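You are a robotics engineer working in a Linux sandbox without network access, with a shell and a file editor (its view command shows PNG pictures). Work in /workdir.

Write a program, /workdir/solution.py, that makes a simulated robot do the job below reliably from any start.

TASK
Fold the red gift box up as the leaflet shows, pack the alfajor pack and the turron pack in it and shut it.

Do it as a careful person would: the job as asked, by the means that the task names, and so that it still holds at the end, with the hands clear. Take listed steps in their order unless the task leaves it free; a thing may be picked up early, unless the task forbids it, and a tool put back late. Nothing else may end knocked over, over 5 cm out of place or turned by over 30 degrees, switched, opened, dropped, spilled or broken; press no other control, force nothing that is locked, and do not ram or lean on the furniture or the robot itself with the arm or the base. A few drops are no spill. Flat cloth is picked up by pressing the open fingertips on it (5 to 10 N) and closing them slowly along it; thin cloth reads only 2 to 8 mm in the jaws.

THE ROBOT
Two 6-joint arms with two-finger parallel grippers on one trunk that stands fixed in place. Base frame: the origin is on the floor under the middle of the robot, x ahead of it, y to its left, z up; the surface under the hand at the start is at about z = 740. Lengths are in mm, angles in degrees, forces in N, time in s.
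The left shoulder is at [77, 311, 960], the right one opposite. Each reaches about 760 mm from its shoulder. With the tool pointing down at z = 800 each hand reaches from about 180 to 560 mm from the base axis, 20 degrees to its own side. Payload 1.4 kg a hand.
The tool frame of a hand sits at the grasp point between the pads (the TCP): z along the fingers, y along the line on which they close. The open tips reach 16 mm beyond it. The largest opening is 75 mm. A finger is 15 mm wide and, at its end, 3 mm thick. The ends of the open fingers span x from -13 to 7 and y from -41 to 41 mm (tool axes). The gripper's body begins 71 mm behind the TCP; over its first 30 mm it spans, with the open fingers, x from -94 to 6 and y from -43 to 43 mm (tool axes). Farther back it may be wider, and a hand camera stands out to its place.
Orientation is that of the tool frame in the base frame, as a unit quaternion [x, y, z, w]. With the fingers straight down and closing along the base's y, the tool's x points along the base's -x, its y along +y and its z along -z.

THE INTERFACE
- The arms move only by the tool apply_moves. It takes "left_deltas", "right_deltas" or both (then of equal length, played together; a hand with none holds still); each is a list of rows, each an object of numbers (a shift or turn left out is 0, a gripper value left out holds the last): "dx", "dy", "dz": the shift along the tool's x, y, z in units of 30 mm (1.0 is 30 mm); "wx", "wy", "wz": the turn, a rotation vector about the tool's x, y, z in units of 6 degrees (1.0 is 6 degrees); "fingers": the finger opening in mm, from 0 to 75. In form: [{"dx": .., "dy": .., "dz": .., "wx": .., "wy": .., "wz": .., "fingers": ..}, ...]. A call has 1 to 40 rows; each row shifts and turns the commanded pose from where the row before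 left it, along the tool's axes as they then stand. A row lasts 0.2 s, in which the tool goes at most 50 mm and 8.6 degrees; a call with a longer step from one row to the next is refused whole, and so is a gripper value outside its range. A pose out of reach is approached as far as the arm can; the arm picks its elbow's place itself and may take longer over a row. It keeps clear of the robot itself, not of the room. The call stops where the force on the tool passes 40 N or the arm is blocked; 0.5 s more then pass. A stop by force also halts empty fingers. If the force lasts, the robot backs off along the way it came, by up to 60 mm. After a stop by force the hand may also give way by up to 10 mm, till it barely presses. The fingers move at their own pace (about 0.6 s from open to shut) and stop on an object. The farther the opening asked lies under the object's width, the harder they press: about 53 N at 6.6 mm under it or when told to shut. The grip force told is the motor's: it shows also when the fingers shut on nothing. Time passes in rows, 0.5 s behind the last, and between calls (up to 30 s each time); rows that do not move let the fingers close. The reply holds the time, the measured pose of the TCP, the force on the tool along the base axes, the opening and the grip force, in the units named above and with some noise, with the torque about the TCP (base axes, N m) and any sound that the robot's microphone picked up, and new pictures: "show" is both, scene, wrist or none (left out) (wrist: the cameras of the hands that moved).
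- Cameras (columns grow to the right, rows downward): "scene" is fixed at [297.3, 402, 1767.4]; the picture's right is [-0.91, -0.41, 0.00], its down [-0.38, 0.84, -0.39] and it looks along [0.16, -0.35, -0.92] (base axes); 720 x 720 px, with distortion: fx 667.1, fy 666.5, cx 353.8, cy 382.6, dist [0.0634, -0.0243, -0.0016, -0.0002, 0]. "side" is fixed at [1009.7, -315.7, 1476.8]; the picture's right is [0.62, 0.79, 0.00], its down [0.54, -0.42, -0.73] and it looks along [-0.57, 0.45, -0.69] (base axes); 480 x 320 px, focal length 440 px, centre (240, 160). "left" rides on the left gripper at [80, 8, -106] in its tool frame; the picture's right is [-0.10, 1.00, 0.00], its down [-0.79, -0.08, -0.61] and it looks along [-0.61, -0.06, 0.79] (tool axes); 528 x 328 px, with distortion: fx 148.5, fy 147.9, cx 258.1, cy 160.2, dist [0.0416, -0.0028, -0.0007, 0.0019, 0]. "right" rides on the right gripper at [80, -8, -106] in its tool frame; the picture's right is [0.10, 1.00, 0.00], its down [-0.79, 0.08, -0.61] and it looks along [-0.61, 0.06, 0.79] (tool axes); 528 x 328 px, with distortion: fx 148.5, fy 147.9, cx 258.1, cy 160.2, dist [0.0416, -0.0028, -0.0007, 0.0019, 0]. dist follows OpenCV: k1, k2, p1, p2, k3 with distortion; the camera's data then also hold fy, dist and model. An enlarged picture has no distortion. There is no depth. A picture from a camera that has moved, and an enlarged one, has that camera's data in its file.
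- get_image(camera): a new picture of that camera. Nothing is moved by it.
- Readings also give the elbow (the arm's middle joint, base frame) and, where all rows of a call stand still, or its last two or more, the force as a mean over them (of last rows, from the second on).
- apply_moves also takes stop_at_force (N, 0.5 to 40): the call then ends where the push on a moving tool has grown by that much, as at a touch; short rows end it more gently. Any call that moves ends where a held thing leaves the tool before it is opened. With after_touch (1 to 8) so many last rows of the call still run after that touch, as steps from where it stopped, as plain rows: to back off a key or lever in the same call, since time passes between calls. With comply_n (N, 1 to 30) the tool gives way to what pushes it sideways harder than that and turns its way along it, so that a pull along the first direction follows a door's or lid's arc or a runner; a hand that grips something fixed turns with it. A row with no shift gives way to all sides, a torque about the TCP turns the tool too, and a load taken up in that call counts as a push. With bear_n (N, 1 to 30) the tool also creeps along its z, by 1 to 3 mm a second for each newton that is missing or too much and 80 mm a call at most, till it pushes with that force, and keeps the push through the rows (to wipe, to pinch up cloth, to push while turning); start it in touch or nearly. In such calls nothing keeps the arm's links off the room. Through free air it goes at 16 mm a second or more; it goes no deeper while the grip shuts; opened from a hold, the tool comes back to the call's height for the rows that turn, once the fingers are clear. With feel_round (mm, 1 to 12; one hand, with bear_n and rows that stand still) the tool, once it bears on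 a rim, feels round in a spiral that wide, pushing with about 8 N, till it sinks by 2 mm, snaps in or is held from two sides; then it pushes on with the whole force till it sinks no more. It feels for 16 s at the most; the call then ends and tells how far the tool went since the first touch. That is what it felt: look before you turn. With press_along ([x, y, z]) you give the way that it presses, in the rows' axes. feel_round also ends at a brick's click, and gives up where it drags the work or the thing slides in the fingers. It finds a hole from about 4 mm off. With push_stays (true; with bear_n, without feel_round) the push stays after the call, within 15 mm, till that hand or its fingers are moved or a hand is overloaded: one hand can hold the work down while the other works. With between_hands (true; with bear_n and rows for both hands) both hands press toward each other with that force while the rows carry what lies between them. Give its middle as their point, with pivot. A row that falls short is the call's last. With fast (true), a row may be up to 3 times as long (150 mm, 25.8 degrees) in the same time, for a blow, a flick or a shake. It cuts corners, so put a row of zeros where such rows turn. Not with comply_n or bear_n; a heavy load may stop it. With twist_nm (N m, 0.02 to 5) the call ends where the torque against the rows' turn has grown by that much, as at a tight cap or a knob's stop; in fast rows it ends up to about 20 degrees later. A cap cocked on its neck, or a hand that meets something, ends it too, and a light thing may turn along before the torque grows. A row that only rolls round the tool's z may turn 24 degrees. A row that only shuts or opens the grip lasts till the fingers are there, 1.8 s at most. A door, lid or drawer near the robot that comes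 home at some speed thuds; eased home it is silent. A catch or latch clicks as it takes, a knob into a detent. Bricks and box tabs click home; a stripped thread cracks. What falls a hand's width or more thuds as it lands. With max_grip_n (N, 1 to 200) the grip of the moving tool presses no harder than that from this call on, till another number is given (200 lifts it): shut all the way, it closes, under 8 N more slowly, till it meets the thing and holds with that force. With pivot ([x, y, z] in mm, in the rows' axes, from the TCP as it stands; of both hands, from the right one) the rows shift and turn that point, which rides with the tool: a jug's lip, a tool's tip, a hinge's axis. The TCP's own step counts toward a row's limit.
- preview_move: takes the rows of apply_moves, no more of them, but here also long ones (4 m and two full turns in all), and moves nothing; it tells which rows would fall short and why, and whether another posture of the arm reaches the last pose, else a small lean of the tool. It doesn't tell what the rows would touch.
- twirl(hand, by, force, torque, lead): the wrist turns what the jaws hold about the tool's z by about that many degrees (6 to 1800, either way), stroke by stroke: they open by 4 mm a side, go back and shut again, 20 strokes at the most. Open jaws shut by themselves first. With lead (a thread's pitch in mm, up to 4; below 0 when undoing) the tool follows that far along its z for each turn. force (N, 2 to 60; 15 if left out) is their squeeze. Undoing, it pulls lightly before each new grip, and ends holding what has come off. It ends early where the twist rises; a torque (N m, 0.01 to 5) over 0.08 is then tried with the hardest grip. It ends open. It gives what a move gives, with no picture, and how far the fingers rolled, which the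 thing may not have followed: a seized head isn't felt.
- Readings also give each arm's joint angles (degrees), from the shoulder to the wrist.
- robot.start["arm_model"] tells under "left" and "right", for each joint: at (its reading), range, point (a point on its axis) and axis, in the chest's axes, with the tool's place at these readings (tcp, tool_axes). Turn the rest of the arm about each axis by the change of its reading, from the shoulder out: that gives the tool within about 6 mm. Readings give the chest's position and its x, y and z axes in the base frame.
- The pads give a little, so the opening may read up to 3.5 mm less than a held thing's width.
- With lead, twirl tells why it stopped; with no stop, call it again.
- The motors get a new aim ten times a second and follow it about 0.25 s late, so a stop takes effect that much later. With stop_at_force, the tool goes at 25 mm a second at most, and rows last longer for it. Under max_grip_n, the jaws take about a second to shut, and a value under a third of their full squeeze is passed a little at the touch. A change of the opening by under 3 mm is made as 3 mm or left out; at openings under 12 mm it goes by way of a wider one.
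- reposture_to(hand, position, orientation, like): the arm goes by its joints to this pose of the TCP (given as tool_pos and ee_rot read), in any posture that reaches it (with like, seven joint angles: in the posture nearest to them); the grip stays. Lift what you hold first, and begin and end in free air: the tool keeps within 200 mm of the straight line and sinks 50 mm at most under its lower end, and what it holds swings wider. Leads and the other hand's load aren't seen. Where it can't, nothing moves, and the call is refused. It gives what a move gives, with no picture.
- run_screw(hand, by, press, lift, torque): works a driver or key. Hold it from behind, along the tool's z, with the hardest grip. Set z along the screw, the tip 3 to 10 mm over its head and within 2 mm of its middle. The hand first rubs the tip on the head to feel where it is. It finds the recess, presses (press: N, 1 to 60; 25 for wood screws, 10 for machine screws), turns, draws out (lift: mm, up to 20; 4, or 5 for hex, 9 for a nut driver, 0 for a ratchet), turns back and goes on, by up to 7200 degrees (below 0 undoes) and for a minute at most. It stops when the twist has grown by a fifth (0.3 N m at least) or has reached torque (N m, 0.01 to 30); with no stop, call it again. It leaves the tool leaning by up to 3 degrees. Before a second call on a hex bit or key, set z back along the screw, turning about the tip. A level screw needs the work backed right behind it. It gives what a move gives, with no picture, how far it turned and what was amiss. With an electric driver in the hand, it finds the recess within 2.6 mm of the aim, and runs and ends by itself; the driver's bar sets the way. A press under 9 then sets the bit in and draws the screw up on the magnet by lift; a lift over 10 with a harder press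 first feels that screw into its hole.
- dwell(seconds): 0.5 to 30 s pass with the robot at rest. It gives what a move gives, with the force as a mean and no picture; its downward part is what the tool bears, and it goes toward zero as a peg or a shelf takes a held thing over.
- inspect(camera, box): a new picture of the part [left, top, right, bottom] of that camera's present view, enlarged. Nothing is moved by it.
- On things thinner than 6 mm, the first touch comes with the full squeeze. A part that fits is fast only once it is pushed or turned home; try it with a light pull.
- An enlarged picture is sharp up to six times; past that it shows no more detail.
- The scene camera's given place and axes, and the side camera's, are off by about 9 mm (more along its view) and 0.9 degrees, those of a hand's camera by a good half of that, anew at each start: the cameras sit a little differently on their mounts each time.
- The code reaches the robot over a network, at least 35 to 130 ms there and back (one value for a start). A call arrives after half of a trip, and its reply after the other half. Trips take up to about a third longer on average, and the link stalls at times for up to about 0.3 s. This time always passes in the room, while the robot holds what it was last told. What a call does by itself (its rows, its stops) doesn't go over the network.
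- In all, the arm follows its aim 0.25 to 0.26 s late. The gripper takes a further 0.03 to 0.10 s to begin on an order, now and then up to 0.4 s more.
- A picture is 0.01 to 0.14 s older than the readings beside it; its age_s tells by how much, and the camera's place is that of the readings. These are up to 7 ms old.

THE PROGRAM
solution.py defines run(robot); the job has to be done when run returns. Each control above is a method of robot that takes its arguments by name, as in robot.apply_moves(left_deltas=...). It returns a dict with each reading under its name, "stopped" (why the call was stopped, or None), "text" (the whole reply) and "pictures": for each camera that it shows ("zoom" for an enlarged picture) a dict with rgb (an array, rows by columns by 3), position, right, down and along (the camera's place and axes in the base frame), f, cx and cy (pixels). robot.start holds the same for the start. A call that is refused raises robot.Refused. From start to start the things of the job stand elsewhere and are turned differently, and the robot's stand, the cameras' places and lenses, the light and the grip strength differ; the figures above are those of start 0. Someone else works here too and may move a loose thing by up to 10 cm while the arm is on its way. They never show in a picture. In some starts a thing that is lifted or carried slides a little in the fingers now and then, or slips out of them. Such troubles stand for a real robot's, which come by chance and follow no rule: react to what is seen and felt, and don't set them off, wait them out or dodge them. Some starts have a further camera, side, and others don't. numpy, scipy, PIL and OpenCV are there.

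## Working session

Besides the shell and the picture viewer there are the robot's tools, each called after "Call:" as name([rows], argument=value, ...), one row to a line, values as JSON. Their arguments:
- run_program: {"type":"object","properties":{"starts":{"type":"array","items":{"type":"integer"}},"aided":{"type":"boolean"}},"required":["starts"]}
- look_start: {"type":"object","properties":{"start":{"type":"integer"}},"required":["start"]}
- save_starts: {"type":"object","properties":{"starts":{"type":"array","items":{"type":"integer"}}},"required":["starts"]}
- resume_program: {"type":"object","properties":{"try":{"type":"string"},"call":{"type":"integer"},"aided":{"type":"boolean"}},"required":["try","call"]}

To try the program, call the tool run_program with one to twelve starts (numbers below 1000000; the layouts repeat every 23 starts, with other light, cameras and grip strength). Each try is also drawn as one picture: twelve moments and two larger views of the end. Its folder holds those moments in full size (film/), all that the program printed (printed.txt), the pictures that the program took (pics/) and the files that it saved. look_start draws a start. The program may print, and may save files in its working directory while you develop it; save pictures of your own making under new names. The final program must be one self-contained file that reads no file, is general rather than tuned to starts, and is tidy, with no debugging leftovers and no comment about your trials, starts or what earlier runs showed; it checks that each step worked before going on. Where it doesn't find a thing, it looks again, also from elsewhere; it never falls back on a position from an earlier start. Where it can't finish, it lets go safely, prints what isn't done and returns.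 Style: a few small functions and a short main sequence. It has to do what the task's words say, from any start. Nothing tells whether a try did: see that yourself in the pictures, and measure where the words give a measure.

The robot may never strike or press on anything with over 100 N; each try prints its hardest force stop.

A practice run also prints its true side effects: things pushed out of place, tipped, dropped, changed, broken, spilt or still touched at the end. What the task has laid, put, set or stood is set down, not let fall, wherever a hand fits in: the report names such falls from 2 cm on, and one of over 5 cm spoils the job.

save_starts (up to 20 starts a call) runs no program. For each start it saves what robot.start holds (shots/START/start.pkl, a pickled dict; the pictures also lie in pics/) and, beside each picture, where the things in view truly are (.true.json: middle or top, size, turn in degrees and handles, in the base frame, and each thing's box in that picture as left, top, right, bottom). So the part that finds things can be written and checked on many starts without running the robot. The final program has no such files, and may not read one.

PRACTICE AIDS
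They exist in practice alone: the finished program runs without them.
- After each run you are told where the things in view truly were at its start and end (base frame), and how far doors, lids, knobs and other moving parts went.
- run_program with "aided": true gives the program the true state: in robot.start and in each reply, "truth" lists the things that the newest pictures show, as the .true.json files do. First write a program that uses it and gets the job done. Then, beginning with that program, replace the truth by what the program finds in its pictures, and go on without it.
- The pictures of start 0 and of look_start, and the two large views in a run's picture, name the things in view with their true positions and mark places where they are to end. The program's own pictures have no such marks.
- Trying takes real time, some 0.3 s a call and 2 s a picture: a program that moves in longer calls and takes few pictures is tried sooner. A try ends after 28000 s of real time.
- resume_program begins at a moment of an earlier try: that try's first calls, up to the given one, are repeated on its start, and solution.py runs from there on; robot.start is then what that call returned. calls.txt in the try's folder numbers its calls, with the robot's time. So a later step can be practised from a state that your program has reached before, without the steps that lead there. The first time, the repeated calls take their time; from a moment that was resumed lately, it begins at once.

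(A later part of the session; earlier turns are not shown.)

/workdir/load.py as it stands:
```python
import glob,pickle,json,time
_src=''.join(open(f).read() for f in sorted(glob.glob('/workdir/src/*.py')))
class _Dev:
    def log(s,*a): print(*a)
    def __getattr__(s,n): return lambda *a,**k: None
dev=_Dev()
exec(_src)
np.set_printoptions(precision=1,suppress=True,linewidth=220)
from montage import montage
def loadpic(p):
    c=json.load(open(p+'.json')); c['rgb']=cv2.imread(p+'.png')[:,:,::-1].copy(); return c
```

```bash
cd /workdir; cat src/d_job.py src/e_fold.py src/z_main.py
```

```text
# ---------------------------------------------------------------- keeping track of the box

class Job:
    """The robot, and what is known of the box and of the room round it."""

    def __init__(self, robot):
        self.rig = Rig(robot)
        self.box = None
        self.angles = {}
        self.near = self.far = self.right = None


def fit_box(views, box, angles, free, spread, reaches):
    """The box's pose and the angles of its free creases that fit the views, and how many edge points agree."""
    def state(x):
        return box @ pose((x[0], x[1], 0), x[2] * Z), {**angles, **dict(zip(free, x[3:]))}

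    start = [0, 0, 0] + [angles.get(name, 0) for name in free]
    x, points = fit_edges(views, lambda x: fold(*state(x)), start, np.array([spread, spread, spread / 3] + [15] * len(free)), reaches)
    return *state(x), sum(points)


def locate(job, arms=(), free=()):
    """Look where the box is and how far some creases are bent; returns how far it lay from where it was thought to be."""
    before, view = job.box, job.rig.scene_view()
    guesses = (before, match_box(view, before, job.angles, yaw_of(before) + np.arange(-60, 61, 4)))
    fits = [fit_box([view], box, job.angles, free, 10, (10, 5, 2)) for box in guesses]
    job.box, job.angles, points = max(fits, key=lambda fit: fit[2])
    dev.log("  scene fit", job.box[:2, 3], round(yaw_of(job.box), 1), [f[2] for f in fits], {k: round(job.angles[k]) for k in free})  #D
    if arms:
        views = [job.rig.hand_view(arm) for arm in arms]
        job.box, job.angles, more = fit_box(views, job.box, job.angles, free, 2, (5, 3, 2))
        points += more
        dev.log("  hand fit", job.box[:2, 3], round(yaw_of(job.box), 1), more, {k: round(job.angles[k]) for k in free})  #D
    if points < 30:
        raise Failed("the box is not to be seen")
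    return np.linalg.norm(place(before, OUTLINES["floor"]) - place(job.box, OUTLINES["floor"]), axis=1).max()


def park(job, *arms):
    paths = {arm: [Goal(raised(arm.true(), max(0, 110 - tip_height(arm.true(), 0)))), arm.parked()] for arm in arms}
    job.rig.move(paths, FAST)


def within_reach(arm, paths, enough=16):
    """The first of these paths for which the joints have enough room, else the one with the most."""
    return max(paths, key=lambda path: min(enough, *map(arm.room, path)))


def survey(job):
    """Find the blank and the bare table round it."""
    rig = job.rig
    park(job, *rig.arms)
    view = rig.picture("scene")
    job.box, rig.scene_pose = find_blank(view)
    if job.box is None:
        raise Failed("the flat box is not to be seen")
    view.pose = rig.scene_pose
    job.near, job.far, job.right = free_room(view, job.box)
    dev.log("box", job.box[:2, 3], round(yaw_of(job.box)), "room", job.near, job.far, job.right)  #D


def viewpoint(arm, target, forward, sideways, spin):
    """A pose from which the hand's camera sees the target; the leans and the spin count from the way out of the shoulder."""
    out = unit((target - arm.shoulder) * (1, 1, 0))
    T = pose(turn=arm.side * sideways * out + forward * np.cross(out, Z)) @ pose(turn=arm.side * spin * Z) @ tool((0, 0, 0), -Z, out)
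    sight = T[:3, :3] @ (-0.6, 0, 0.8)
    T[:3, 3] = target + 120 * Z - 130 * sight * (1, 1, 0)
    return within_reach(arm, [[Goal(pose(-back * out) @ T, 75)] for back in range(0, 400, 20)], 6)[0]


def calibrate(job, arm):
    """Work out an arm's errors from its camera's views of the flat blank."""
    rig, shots = job.rig, []
    for lean in ((0, 0, 0), (0, -38, -10), (20, -30, -70), (30, 0, -40), (25, 15, 30), (0, 25, 85), (-5, -15, 50)):
        goal = viewpoint(arm, np.maximum(place(job.box, (0, 50, 0)), (430, 0, 0)), *lean)
        rig.move({arm: [goal, goal]}, FAST)
        view = rig.picture(arm.name)
        shots.append((view, arm.read, view.pose))
    park(job, arm)
    if locate(job) > 2:
        return False
    frames = fold(job.box, {})

    def model(errors):
        arm.errors = errors
        for view, read, stated in shots:
            view.pose = camera_pose(arm, read, stated)
        return frames

    arm.errors, points = fit_edges([shot[0] for shot in shots], model, np.zeros(18), ERROR_SIZES, (28, 20, 12, 6, 3, 2))
    dev.log("calibrated", arm.name, arm.errors, points)  #D
    return min(points) > 50


def learn_arms(job):
    for arm in job.rig.arms:
        if not any(calibrate(job, arm) for _ in range(3)):
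            raise Failed(f"the {arm.name} hand's camera does not agree with the arm")


# ---------------------------------------------------------------- sliding the flat blank

HUB = np.array([0, 52, 0])  # the blank lies within 252 mm of this point
SPOTS = [(s * x, y, 0) for s in (-1, 1) for x, y in ((196, 0), (126, 0), (116, -90), (116, 90), (108, 190), (45, 267), (55, -92), (45, 180))]


def pressing(arm, point, force):
    """The shut fingertips on the card at this point, leaning as the reach asks."""
    out = (point - arm.shoulder) * (1, 1, 0)
    lean = np.interp(np.linalg.norm(out), (400, 640), (0, 45))
    return Goal(resting(tool(point, sin(lean) * unit(out) - cos(lean) * Z, out), 0, CARD), 0, force)


def press(job, goals, height=CARD):
    """Set the fingertips down on something this high and press; the touch tells how far off each arm's height is."""
    job.rig.move({arm: [Goal(raised(goal.pose, 6), goal.fingers)] for arm, goal in goals.items()})
    job.rig.move({arm: [Goal(goal.pose), goal] for arm, goal in goals.items()}, 10)
    for arm in goals:
        arm.drop += tip_height(arm.true(force=arm.force), arm.opening) - height
        dev.log("  drop", arm.name, round(arm.drop, 1))  #D


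def slide_course(job, target):
    """Poses for the blank: to where it has room to turn, round, and on to the target."""
    start, turn = job.box, wrap(yaw_of(target) - yaw_of(job.box))
    hub = place(target, HUB)
    if abs(turn) > 25:
        hub[:2] = min(hub[0], job.far - 258), max(hub[1], job.right + 258)
    stops = [np.r_[place(start, HUB)[:2], 0], np.r_[hub[:2], 0], np.r_[hub[:2], turn], np.r_[place(target, HUB)[:2], turn]]
    course = [x for a, b in zip(stops, stops[1:]) for x in np.linspace(a, b, 1 + round(abs((b - a) / (20, 20, 6)).max()))[1:]]
    return [start] + [on_table(x, y, yaw_of(start) + yaw) @ pose(-HUB) for x, y, yaw in course]


def best_stroke(job, course):
    """The two spots by which the hands can take the blank farthest along its course, as their tracks."""
    tracks = [np.array([place(box, spot) for box in course]) for spot in SPOTS]

    def can_press(arm, track):
        reach = np.linalg.norm((track - arm.shoulder)[:, :2], axis=1)
        return (reach > 200) & (reach < 640) & (track[:, 0] > max(job.near + 20, 230))

    def merit(pair):
        left, right = pair
        apart = np.linalg.norm(left[0] - right[0])
        good = can_press(job.rig.left, left) & can_press(job.rig.right, right) & (left[:, 1] - right[:, 1] > 110)
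        return int(np.cumprod(good).sum()) * (apart > 290), apart

    pair = max(((left, right) for left in tracks for right in tracks), key=merit)
    return [track[:merit(pair)[0]] for track in pair]


def slide_blank(job, target):
    """Slide the flat blank to the target under the fingertips of both hands."""
    rig = job.rig
    for _ in range(8):
        locate(job)
        course = slide_course(job, target)
        shift, turn = step(job.box, target)
        if np.linalg.norm(shift) < 22 and abs(turn[2]) < 7:
            return
        tracks = dict(zip(rig.arms, best_stroke(job, course)))
        count = len(tracks[rig.left])
        dev.log("stroke", count, "of", len(course), [place(inv(job.box), t[:1]) for t in tracks.values()])  #D
        if count < 2:
            break
        rig.move({arm: [Goal(raised(pressing(arm, track[0], 0).pose, height), 0) for height in (90, 25)] for arm, track in tracks.items()}, FAST)
        if locate(job) < 12:
            press(job, {arm: pressing(arm, track[0], -8 * Z) for arm, track in tracks.items()})
            rig.move({arm: [pressing(arm, b, 4 * unit(b - a) - 8 * Z) for a, b in zip(track, track[1:])] for arm, track in tracks.items()})
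            job.box = course[count - 1]
        rig.move({arm: [Goal(raised(arm.true(), height)) for height in (10, 90)] for arm in rig.arms})
    raise Failed("the flat box could not be slid into reach")


def lay_out(job):
    """Lay the blank with its lid to the left, where each hand gets at one of the long walls."""
    slide_blank(job, on_table(min(max(400, job.near + 125), job.far - 245), max(90, job.right + 165), 10))


# ---------------------------------------------------------------- bending creases

class Touch(NamedTuple):
    """A fingertip's place in the plane across a crease: out along the flat panel and up from its underside.

    The fingers point in, slope degrees below the flat panel; if they are open, the place is the outer finger's.
    """
    out: float
    up: float
    slope: float
    fingers: float = 0
    force: tuple = (0, 0)


def across(job, arm, panel, offset, touches, leans=range(0, 50, 8)):
    """Goals for touches, offset along a panel's crease. The hand leans along the crease as little as its reach allows."""
    parent, crease, way, _ = PANELS[panel]
    frame = fold(job.box, job.angles)[parent]
    origin = place(frame, (*crease, 0) + offset * abs(np.cross(Z, way)))
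    out, up = frame[:3, :3] @ way, frame[:3, 2]
    side = np.cross(up, out)
    side *= np.sign(side @ (origin - arm.shoulder))

    def goal(touch, lean):
        along = -cos(lean) * (cos(touch.slope) * out + sin(touch.slope) * up) + sin(lean) * side
        tip = origin + touch.out * out + (touch.up + 6 * sin(lean) * sin(touch.slope)) * up
        outer = np.sign(np.cross(side, -up) @ out) * touch.fingers / 2
        return Goal(tool(tip, along, side, outer), touch.fingers, touch.force[0] * out + touch.force[1] * up)

    return within_reach(arm, [[goal(touch, lean) for touch in touches] for lean in leans])


def pushing(angle, radius, slope, force=2):
    """The shut fingertips behind a panel that is bent by this angle."""
    return Touch(radius * cos(angle) + 4 * sin(angle), radius * sin(angle) - 4 * cos(angle) + CARD / 2, slope, 0,
                 (-force * sin(angle), force * cos(angle)))


def hover(job, plan, height=50):
    """Bring the hands over the first goals that plan() gives, and follow the box if it is no longer there."""
    for _ in range(3):
        job.rig.move({arm: [Goal(raised(goal.pose, by), goal.fingers) for by in (height + 50, height)] for arm, goal in plan().items()}, FAST)
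        if locate(job) < 15:
            return
    raise Failed("the box does not stay in its place")


def let_go(job, arm, height=90):
    T = arm.true()
    job.rig.move({arm: [Goal(raised(T, 8)), Goal(raised(T, height))]})


def pry(job, arm, panel, offset, length, angle):
    """Raise the flat card by its edge, which one fingertip takes along by friction, so that it stays a little open."""
    def on_edge(a, out=0, push=6):
        lift = min(a / 2, 100 / length)
        return Touch((length + out) * cos(a), (length + out) * sin(a) + 0.3, 75, 50,
                     (-push * cos(a) - lift * sin(a), lift * cos(a) - push * sin(a)))

    above = Touch(length + 6, 40, 75, 50)
    meet = [Touch(length + out, 0.6, 75, 50, force) for out, force in ((5, (0, -5)), (3, (-1, -3)), (0, (-3, -3)), (0, (-7, -2)), (0, (-7, -2)))]
    arc = [on_edge(a) for a in (0, 120 / length, *np.arange(5, angle + 1, 5), angle, angle)]
    touches = [above, *meet, *arc, on_edge(angle, 8, 0), above._replace(up=length * sin(angle))]
    for _ in range(3):
        job.rig.move({arm: across(job, arm, panel, offset, touches)[:1]})
        locate(job, [arm])
        path = across(job, arm, panel, offset, touches)
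        press(job, {arm: path[1]}, 0)
        path = across(job, arm, panel, offset, touches)
        job.rig.move({arm: path[2:6]}, SLOW)
        job.rig.move({arm: path[6:-2]}, 8)
        missed = abs(step(path[-3].pose, arm.true(force=arm.force))[0][1])
        dev.log("  missed", round(missed, 1))  #D
        dev.zoom(job.rig, job.box[:3, 3], 300)  #D
        job.rig.move({arm: path[-2:]})
        dev.zoom(job.rig, job.box[:3, 3], 300)  #D
        if missed < 8:
            return
    raise Failed(f"the {panel} wall does not come off the table")


def crease(job, arm, path, back, seconds=6):
    """Push a panel along the path, give its crease time to set, and ease off along the way back."""
    job.rig.move({arm: path}, 15)
    dev.zoom(job.rig, job.box[:3, 3], 260)  #D
    job.rig.wait(seconds)
    job.rig.move({arm: back})


def raise_back_wall(job):
    left, right = job.rig.arms

    def holding():
        return across(job, right, "front", 0, [Touch(-34, CARD + 2, 42, 0, (0, -16))])[0]

    hover(job, lambda: {right: holding(), left: across(job, left, "flap", 0, [Touch(63, 0, 75, 50)])[0]})
    press(job, {right: holding()})
    pry(job, left, "back", 0, 237.4, 30)
    lift = [(265, 60, 45), (255, 4, 45), (222, 4, 45), (205, 45, 35), (176, 95, 20), (156, 120, 12), (91, 100, 10), (46, 80, 20), (13, 62, 38)]
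    arc = [pushing(angle, 57, slope, 3) for angle, slope in ((95, 44), (110, 48), (125, 52), (140, 55))]
    path = across(job, left, "back", 0, [Touch(*t) for t in lift] + arc + arc[2::-1] + [Touch(20, 58, 40), Touch(150, 110, 50)])
    crease(job, left, path[:-5], path[-5:])
    job.angles.update(back=80, flap=15)
    locate(job, free=["back", "lid", "flap"])
    let_go(job, right)
    if job.angles["back"] < 60:
        raise Failed("the back wall does not stand")


def raise_front_wall(job):
    left, right = job.rig.arms

    def holding():
        return Goal(resting(job.box @ tool((-25, 25, 0), (sin(35), 0, -cos(35)), X), 0, CARD), 0, -14 * Z)

    job.rig.move({left: [Goal(job.box @ tool(tip, X - Z, X)) for tip in ((30, 230, 260), (30, 0, 260))]}, FAST)
    job.rig.move({left: [Goal(raised(holding().pose, 30))], right: across(job, right, "front", -25, [Touch(71, 60, 75, 50)])}, FAST)
    press(job, {left: holding()})
    pry(job, right, "front", -25, 65, 45)
    arc = [pushing(angle, 52, 48, 1 + angle / 60) for angle in range(20, 141, 15)]
    path = across(job, right, "front", -25, [Touch(80, 35, 48), Touch(77, 4, 48), Touch(54, 4, 48)] + arc + arc[-3:2:-2] + [Touch(60, 70, 48)])
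    crease(job, right, path[:-4], path[-4:])
    job.angles["front"] = 82
    locate(job, free=["front"])
    if job.angles["front"] < 65:
        raise Failed("the front wall does not stand")


def run(robot):
    robot = dev.wrap(robot)  #D
    job = Job(robot)
    steps = [("finding the box", survey),
             ("calibrating the arms", learn_arms),
             ("laying out the box", lay_out),
             ("raising the back wall", raise_back_wall),
             ("raising the front wall", raise_front_wall)]
    steps = dev.begin(job, [(f.__name__, f) for _, f in steps])  #D
    for done, (name, action) in enumerate(steps):
        dev.save(name, job)  #D
        try:
            action(job)
        except (Failed, robot.Refused) as trouble:
            dev.log("FAILED", name, trouble)  #D
            print(f"Stopped while {name}: {trouble}. Not done: {', '.join(name for name, _ in steps[done:])}.")
            return
    dev.save("end", job)  #D
```

```bash
cd /workdir; cat src/b_vis.py; cat dev.py build.py lg.sh
```

```text
# ---------------------------------------------------------------- seeing

class View:
    """A picture with its camera's lens and stated pose."""

    def __init__(self, picture):
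        self.rgb = cv2.GaussianBlur(np.asarray(picture["rgb"], np.float32), (0, 0), 0.6)
        r, g, b = np.moveaxis(self.rgb, 2, 0)
        self.red = (r - g) / (r + g + 20)
        self.warm = (r - b) / (r + b + 20)
        self.focal = np.array([picture["f"], picture.get("fy", picture["f"])])
        self.centre = np.array([picture["cx"], picture["cy"]])
        self.dist = picture.get("dist", np.zeros(5))
        self.pose = pose(picture["position"])
        self.pose[:3, :3] = Rotation.from_matrix(np.c_[picture["right"], picture["down"], picture["along"]]).as_matrix()

    def project(self, points):
        d = (np.asarray(points, float) - self.pose[:3, 3]) @ self.pose[:3, :3]
        x, y = np.moveaxis(d[..., :2] / np.maximum(d[..., 2:], 1), -1, 0)
        k1, k2, p1, p2, k3 = self.dist
        r2 = np.minimum(x * x + y * y, 6)
        k = 1 + k1 * r2 + k2 * r2 ** 2 + k3 * r2 ** 3
        bent = [x * k + 2 * p1 * x * y + p2 * (r2 + 2 * x * x), y * k + p1 * (r2 + 2 * y * y) + 2 * p2 * x * y]
        return self.centre + self.focal * np.stack(bent, -1)

    def cover(self, frames):
        """The pixels that the card would cover."""
        mask = np.zeros(self.red.shape, np.float32)
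        for name, outline in OUTLINES.items():
            ring = np.linspace(outline, np.roll(outline, -1, 0), 6, axis=1).reshape(-1, 3)
            pixels = np.clip(self.project(face(self, frames[name], ring)), -2000, 2000)
            cv2.fillPoly(mask, [np.int32(pixels * 16)], 1, shift=4)
        return mask


def sample(image, pixels):
    return map_coordinates(image, [pixels[..., 1], pixels[..., 0]], order=1, cval=np.nan)


def face(view, frame, points):
    """Points of a panel, on the face that the camera sees."""
    normal = frame[:3, 2]
    return place(frame, points) + normal * CARD / 2 * np.sign((view.pose[:3, 3] - place(frame, points[0])) @ normal)


def rim_points(outline, spacing=5):
    """Points along a panel's edges, each with the way along the edge and the way out of the panel."""
    rows = []
    for a, b in zip(outline, np.roll(outline, -1, 0)):
        along, out = unit(b - a), np.cross(unit(b - a), Z)
        out *= np.sign(out @ (a - outline.mean(0)))
        rows += [(a + along * s, along, out) for s in np.arange(3, np.linalg.norm(b - a) - 2.9, spacing)]
    return np.array(rows)


RIMS = {name: rim_points(outline) for name, outline in OUTLINES.items()}


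def rim_pixels(view, frames, shift=None):
    """The picture's places of all rim points; shift moves them a millimetre along (1) or out of (2) their edge."""
    return view.project(np.concatenate(
        [face(view, frames[name], rim[:, 0] + (rim[:, shift] if shift else 0)) for name, rim in RIMS.items()]))


def find_edges(view, frames, reach):
    """For the rim points on the card's silhouette: where red ends, looking across the edge by reach pixels."""
    at = rim_pixels(view, frames)
    across = (rim_pixels(view, frames, 1) - at)[:, ::-1] * (1, -1)
    across /= np.linalg.norm(across, axis=1, keepdims=True) + 1e-9
    across *= np.sign(((rim_pixels(view, frames, 2) - at) * across).sum(1, keepdims=True))
    cover = view.cover(frames)
    free = (sample(cover, at + 2.5 * across) < 0.2) & (sample(cover, at + 5 * across) < 0.2)
    offsets = np.arange(-reach - 2, reach + 2.1, 0.5)
    line = at[:, None] + offsets[:, None] * across[:, None]
    red, warm = sample(view.red, line), sample(view.warm, line)
    drop = np.nan_to_num(red[:, :-8] - red[:, 8:]) * (red[:, :-8] > 0.25) * (red[:, 8:] < 0.25) * (warm[:, 8:] > 0.06)
    window = drop.argmax(1)[:, None] + np.arange(8)
    slope = np.take_along_axis(np.nan_to_num(red[:, :-1] - red[:, 1:]), window, 1).clip(1e-4) ** 2
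    found = ((offsets[window] + 0.25) * slope).sum(1) / slope.sum(1)
    return at + found[:, None] * across, across, free & (drop.max(1) > 0.15)


def fit_edges(views, model, x, spread, reaches=(14, 7, 3, 2)):
    """Adjust x, held near its start by spread, till the card's outline fits the views.

    model(x) gives the panels' frames and may set the views' poses. Returns x and the edge points that fit in each view.
    """
    def misses(x):
        frames = model(x)
        return [((rim_pixels(view, frames) - at) * across).sum(1)[ok] for view, (at, across, ok) in zip(views, edges)]

    start = np.array(x, float)
    for reach in reaches:
        frames = model(x)
        edges = [find_edges(view, frames, reach) for view in views]
        soft = reach / 5

        def cost(x):
            miss = np.concatenate(misses(x))
            return np.r_[np.sign(miss) * soft * np.sqrt(np.log1p((miss / soft) ** 2)), (x - start) / spread]

        x = least_squares(cost, x, x_scale=spread, max_nfev=12).x
    return x, [int((abs(miss) < 1).sum()) for miss in misses(x)]


GRID = 4.0
PLAN = np.stack(np.meshgrid(np.arange(0, 1000, GRID), np.arange(-600, 700, GRID), indexing="ij"), -1)


def from_above(view, image, height=0):
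    """The image laid out over PLAN, at a height above the table."""
    return sample(image, view.project(np.dstack([PLAN, np.full(PLAN.shape[:2], TABLE + height)])))


def best_match(evidence, outlines_at, yaws):
    """The pose on the table at which some outlines hold the most evidence; outlines_at(yaw) gives them about the origin."""
    best = (-np.inf, None)
    for yaw in yaws:
        shape = np.zeros((201, 201), np.float32)
        for outline in outlines_at(yaw):
            cv2.fillPoly(shape, [np.int32(outline[:, 1::-1] / GRID + 100.5)], 1)
        score = fftconvolve(evidence, shape[::-1, ::-1], "same")
        if score.max() > best[0]:
            best = (score.max(), on_table(*PLAN[np.unravel_index(score.argmax(), score.shape)], yaw))
    return best[1]


def match_box(view, near, angles, yaws):
    """Roughly where the box stands, from the red that a view shows; near is a first guess, for the perspective."""
    def outlines_at(yaw):
        frames, eye = fold(on_table(*near[:2, 3], yaw), angles), view.pose[:3, 3]
        rays = [place(frames[name], outline) - eye for name, outline in OUTLINES.items()]
        return [eye + ray * (TABLE - eye[2]) / ray[:, 2:] - near[:3, 3] for ray in rays]

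    red = np.nan_to_num(from_above(view, view.red))
    return best_match(np.where(red > 0.28, 1.0, np.where(red > 0.03, -1.0, 0.0)), outlines_at, yaws)


def find_blank(view):
    """The flat blank's pose as this view has it, and the camera's true pose beside it."""
    box = match_box(view, on_table(0, 0, 0), {}, range(0, 360, 4))
    frames, stated = fold(box, {}), view.pose

    def model(x):
        view.pose = stated @ pose(x[:3], x[3:])
        return frames

    _, (points,) = fit_edges([view], model, np.zeros(6), np.array([30, 30, 30, 6, 6, 6]))
    seen, view.pose = view.pose, stated
    return (box, seen) if points > 80 else (None, None)


def free_room(view, box):
    """The bare table round the flat blank: its near edge (x), its far end (x) and its right end (y)."""
    card = from_above(view, view.cover(fold(box, {}))) > 0
    beside = cv2.dilate(np.uint8(card), np.ones((15, 15))).astype(bool) & ~card
    red, warm = from_above(view, view.red), from_above(view, view.warm)
    other = (abs(red - np.nanmedian(red[beside])) > 0.07) | (abs(warm - np.nanmedian(warm[beside])) > 0.09)
    other = cv2.morphologyEx(np.uint8(other & ~card), cv2.MORPH_OPEN, np.ones((3, 3)))
    xs, ys = PLAN[:, 0, 0], PLAN[0, :, 1]
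    x, y, _ = place(box, (0, 50, 0))
    near = max(xs[(xs < x) & (other[:, abs(ys - y + 100) < 300].mean(1) > 0.35)], default=x - 200)
    far = min(xs[(xs > x + 150) & (other[:, abs(ys - y - 50) < 200].mean(1) > 0.08)], default=x + 250)
    right = max(ys[(ys < y - 150) & (other[(xs > near + 30) & (xs < far - 50)].sum(0) > 5)], default=y - 250)
    return near, far, right
# dev-only helper, pasted in front of the program by build.py
import json as _json, pickle as _pickle, time as _time, numpy as _np
_np.set_printoptions(precision=1,suppress=True,linewidth=220)
class Dev:
    def __init__(s):
        s.f=open('log.txt','w'); s.calls=0; s.truth={}; s.clock=0; s.n=0
    def log(s,*a): print(f'[{s.calls} {s.clock:.0f}s]',*a,file=s.f,flush=True)
    def wrap(s,robot):
        class W:
            start=robot.start; Refused=robot.Refused
            def __getattr__(w,n):
                def f(**kw):
                    r=getattr(robot,n)(**kw); s.calls+=1; s.clock=r.get('clock',s.clock)
                    for t in r.get('truth') or []: s.truth[t['name'].replace('red gift box ','')]=dict(t,call=s.calls)
                    for l in r['text'].split('\n'):
                        if any(k in l for k in('short','stopped','sound','click','heard','thud')): s.log('!!',l[:230])
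                    return r
                return f
        return W()
    def moved(s,rig,paths,reply):
        for arm in paths:
            T=arm.true(force=arm.force); g=paths[arm][-1].pose
            s.log('   ',arm.name[0].upper(),'tip',place(T,(1,0,16)),'off',place(T,(1,0,16))-place(g,(1,0,16)),'F',arm.force,'w',arm.opening)
    def saw(s,reply):
        T={k:t for k,t in s.truth.items() if t['call']==s.calls}
        if T and any(abs(t.get('now',0))>0.9 for t in T.values()):
            b=T.get('red gift box')
            s.log('    truth',(b['centre'],b['yaw'],b['tilt']) if b else '',{k:t['now'] for k,t in T.items() if abs(t.get('now',0))>0.9})
    def snap(s,rig,*cams):
        for c in cams: s.saw(rig.robot.get_image(camera=c))
    def zoom(s,rig,point,mm=160,cam='scene'):
        if cam not in rig.robot.start['pictures'] and cam not in s.cams: return
        v=s.cams[cam]; u,w=v.project(point); h=v.focal[0]*mm/_np.linalg.norm(point-v.pose[:3,3]); H,W=v.red.shape
        s.saw(rig.robot.inspect(camera=cam,box=[int(max(0,u-h)),int(max(0,w-h)),int(min(W,u+h)),int(min(H,w+h))]))
    def save(s,name,job):
        rig=job.rig
        st=dict(calls=s.calls,name=name,scene=rig.scene_pose,arms=[{k:v for k,v in vars(a).items()} for a in rig.arms],job={k:v for k,v in vars(job).items() if k!='rig'},
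                cams={k:{a:b for a,b in vars(v).items() if a not in('rgb','red','warm')}|{'shape':v.red.shape} for k,v in s.cams.items()})
        _pickle.dump(st,open(f'state_{name}.pkl','wb')); s.log('=== state before',name,'call',s.calls)
    def begin(s,job,steps):
        rig=job.rig; r=rig.robot.start
        s.cams={k:View(p) for k,p in (r.get('pictures') or {}).items() if k in('scene','side')}
        first=0
        if r['clock']>1:
            key=_np.r_[r['left_tool_pos'],r['right_tool_pos']]
            st=min((_pickle.loads(b) for b in STATES),key=lambda t:_np.linalg.norm(_np.r_[t['arms'][0]['read'][:3,3],t['arms'][1]['read'][:3,3]]-key))
            rig.scene_pose=st['scene']; s.calls=st['calls']
            for a,d in zip(rig.arms,st['arms']):
                vars(a).update(d)
                if 'drops' in d: a.drop=_np.median(a.__dict__.pop('drops') or [0])
            vars(job).update(st['job']); first=[n for n,_ in steps].index(st['name'])
            for k,d in st['cams'].items():
                v=View.__new__(View); vars(v).update(d); v.red=_np.zeros(d['shape']); s.cams[k]=v
        last=[n for n,_ in steps].index(LAST)+1 if LAST else len(steps)
        return steps[first:last]
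dev=Dev()
"""build.py [final] [last=<step name>] [state.pkl ...]"""
import sys,glob
args=sys.argv[1:]
src=''.join(open(f).read() for f in sorted(glob.glob('src/*.py')))
if 'final' in args:
    out=''.join(l for l in src.splitlines(True) if not l.rstrip().endswith('#D'))
else:
    last=next((a[5:] for a in args if a.startswith('last=')),None)
    states=[open(a,'rb').read() for a in args if a.endswith('.pkl')]
    out=f'LAST={last!r}\nSTATES={states!r}\n'+open('dev.py').read()+src
open('solution.py','w').write(out); compile(out,'solution.py','exec'); print(len(out.splitlines()),'lines')
#!/bin/bash
# lg.sh [grep-v pattern]: log of the newest run dir
d=$(ls -d /workdir/runs/* | tail -1); echo $d $(date +%T); grep -v -E "${1:-^$}" $d/log.txt | cut -c1-230 | sed 's/  */ /g'
```

```bash
cd /workdir; cat fake.py; ls runs; ls start0/pics; nproc
```

```text
# offline dry run: ideal robot; records poses, reports joint room, wrist x, wrist gap, gripper-table clearance
exec(open('load.py').read())
def gripper_points(w):
    P=[]
    for s in(-1,1):
        for z,x0,t in ((16,-5,2.5),(3,-16,5),(-10,-28,7.5),(-22,-39,13),(-35,-50,20),(-50,-95,27)):
            for x in np.linspace(x0,7,4):
                for y in (0,t): P.append((x,s*min(47,w/2+y),z))
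    for z in(-60,-86):
        for x in np.linspace(-95,7,5):
            for y in np.linspace(-47,47,5): P.append((x,y,z))
    for z in(-100,-125,-145,-170):
        for a in range(0,360,45): P.append((-44+30*cos(a),30*sin(a),z))
    for x in(10,30,50,70): P.append((x,0,-124))
    for x in(75,101):
        for y in(-21,21):
            for z in(-106,-134): P.append((x,y,z))
    return np.array(P,float)
class Fake:
    class Refused(Exception): pass
    def __init__(s):
        s.start=pickle.load(open('shots/0/start.pkl','rb')); s.T={}; s.w={'left':75,'right':75}; s.track=[]; s.t=0; s.n=0
        for h,sd in(('left',1),('right',-1)): s.T[h]=Arm(h,sd).parked().pose
        s.start=s.reply()
    def reply(s):
        r=dict(text='',stopped=None,clock=s.t)
        for h in s.T:
            r[h+'_tool_pos']=s.T[h][:3,3]; r[h+'_ee_rot']=Rotation.from_matrix(s.T[h][:3,:3]).as_quat(); r[h+'_contact_force']=[0,0,0]; r[h+'_gripper_width']=s.w[h]; r[h+'_grasp_force']=0
        return r
    def apply_moves(s,fast=False,**kw):
        rows={h:kw[h+'_deltas'] for h in s.T if h+'_deltas' in kw}; s.n+=1
        for i in range(len(next(iter(rows.values())))):
            for h,R in rows.items():
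                g=lambda *k: np.array([R[i].get(a,0) for a in k]); d,t=g('dx','dy','dz')*30,g('wx','wy','wz')*6
                assert np.linalg.norm(d)<(150 if fast else 50) and np.linalg.norm(t)<(25.8 if fast else 8.6),(d,t)
                s.T[h]=s.T[h]@pose(d,t); s.w[h]=R[i].get('fingers',s.w[h])
            s.t+=.2; s.track.append((s.n,dict(s.T),dict(s.w)))
        s.t+=.5; return s.reply()
    def dwell(s,seconds): s.t+=seconds; return s.reply()
def locate(job,arms=(),free=()):
    for k in free: job.angles.setdefault(k,0)
    return 0
dev.log=lambda *a:None
_pry=pry
def pry(*a):
    global abs
    abs=lambda v:0 if np.ndim(v)==0 else np.abs(v)
    _pry(*a); del abs
_press=press
def press(job,goals,height=CARD):
    _press(job,goals,height)
    for a in goals: a.drop=0
def report(job,verbose=False):
    F=job.rig.robot; out={}
    for n,T,w in F.track:
        W={};G={}
        for a in job.rig.arms:
            q=a.joints(T[a.name]); fr=a.chain(q); W[a.name]=np.linspace(fr[3][:3,3],fr[4][:3,3],5); G[a.name]=place(T[a.name],gripper_points(w[a.name]))
        body=lambda h:G[h][96:]
        row=[min(np.minimum(a.joints(T[a.name])-LIMITS[0],LIMITS[1]-a.joints(T[a.name])).min() for a in job.rig.arms),
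             min(W[h][-1,0] for h in W),min(G[h][:,0].min() for h in W),np.linalg.norm(W['left'][:,None]-W['right'][None],axis=2).min(),
             np.linalg.norm(G['left'][:,None]-G['right'][None],axis=2).min(),min(body(h)[:,2].min() for h in W)-TABLE]
        out[n]=np.minimum(out.get(n,1e9),row)
    if verbose:
        for n,r in out.items(): print('   ',n,r)
    A=np.array(list(out.values())); return f'room,wristx,gripx,wristgap,gripgap,bodyz {A.min(0)} at {np.array(list(out))[A.argmin(0)]} t={F.t:.0f}'
def trial(box,angles,*steps,verbose=False):
    job=Job(Fake()); job.box=box; job.angles=dict(angles); job.near,job.far,job.right=box[0,3]-150,box[0,3]+300,box[1,3]-200
    try:
        for s in steps: s(job)
    except Failed as e: print('FAILED',e)
    print(box[:2,3],report(job,verbose)); return job
003_start6
004_start0
005_start0
006_start18
007_start18
009_start18
009_start41
009_start64
010_start18
010_start41
010_start64
011_start18
011_start41
012_start18
012_start41
013_start0
014_start0
015_start18
015_start41
015_start64
016_start41
017_start41
018_start41
019_start0
019_start13
019_start18
020_start0
020_start17
020_start3
020_start6
021_start6
022_start6
023_start6
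000_left.json
000_left.png
000_right.json
000_right.png
000_scene.json
000_scene.png
000_side.json
000_side.png
2
```

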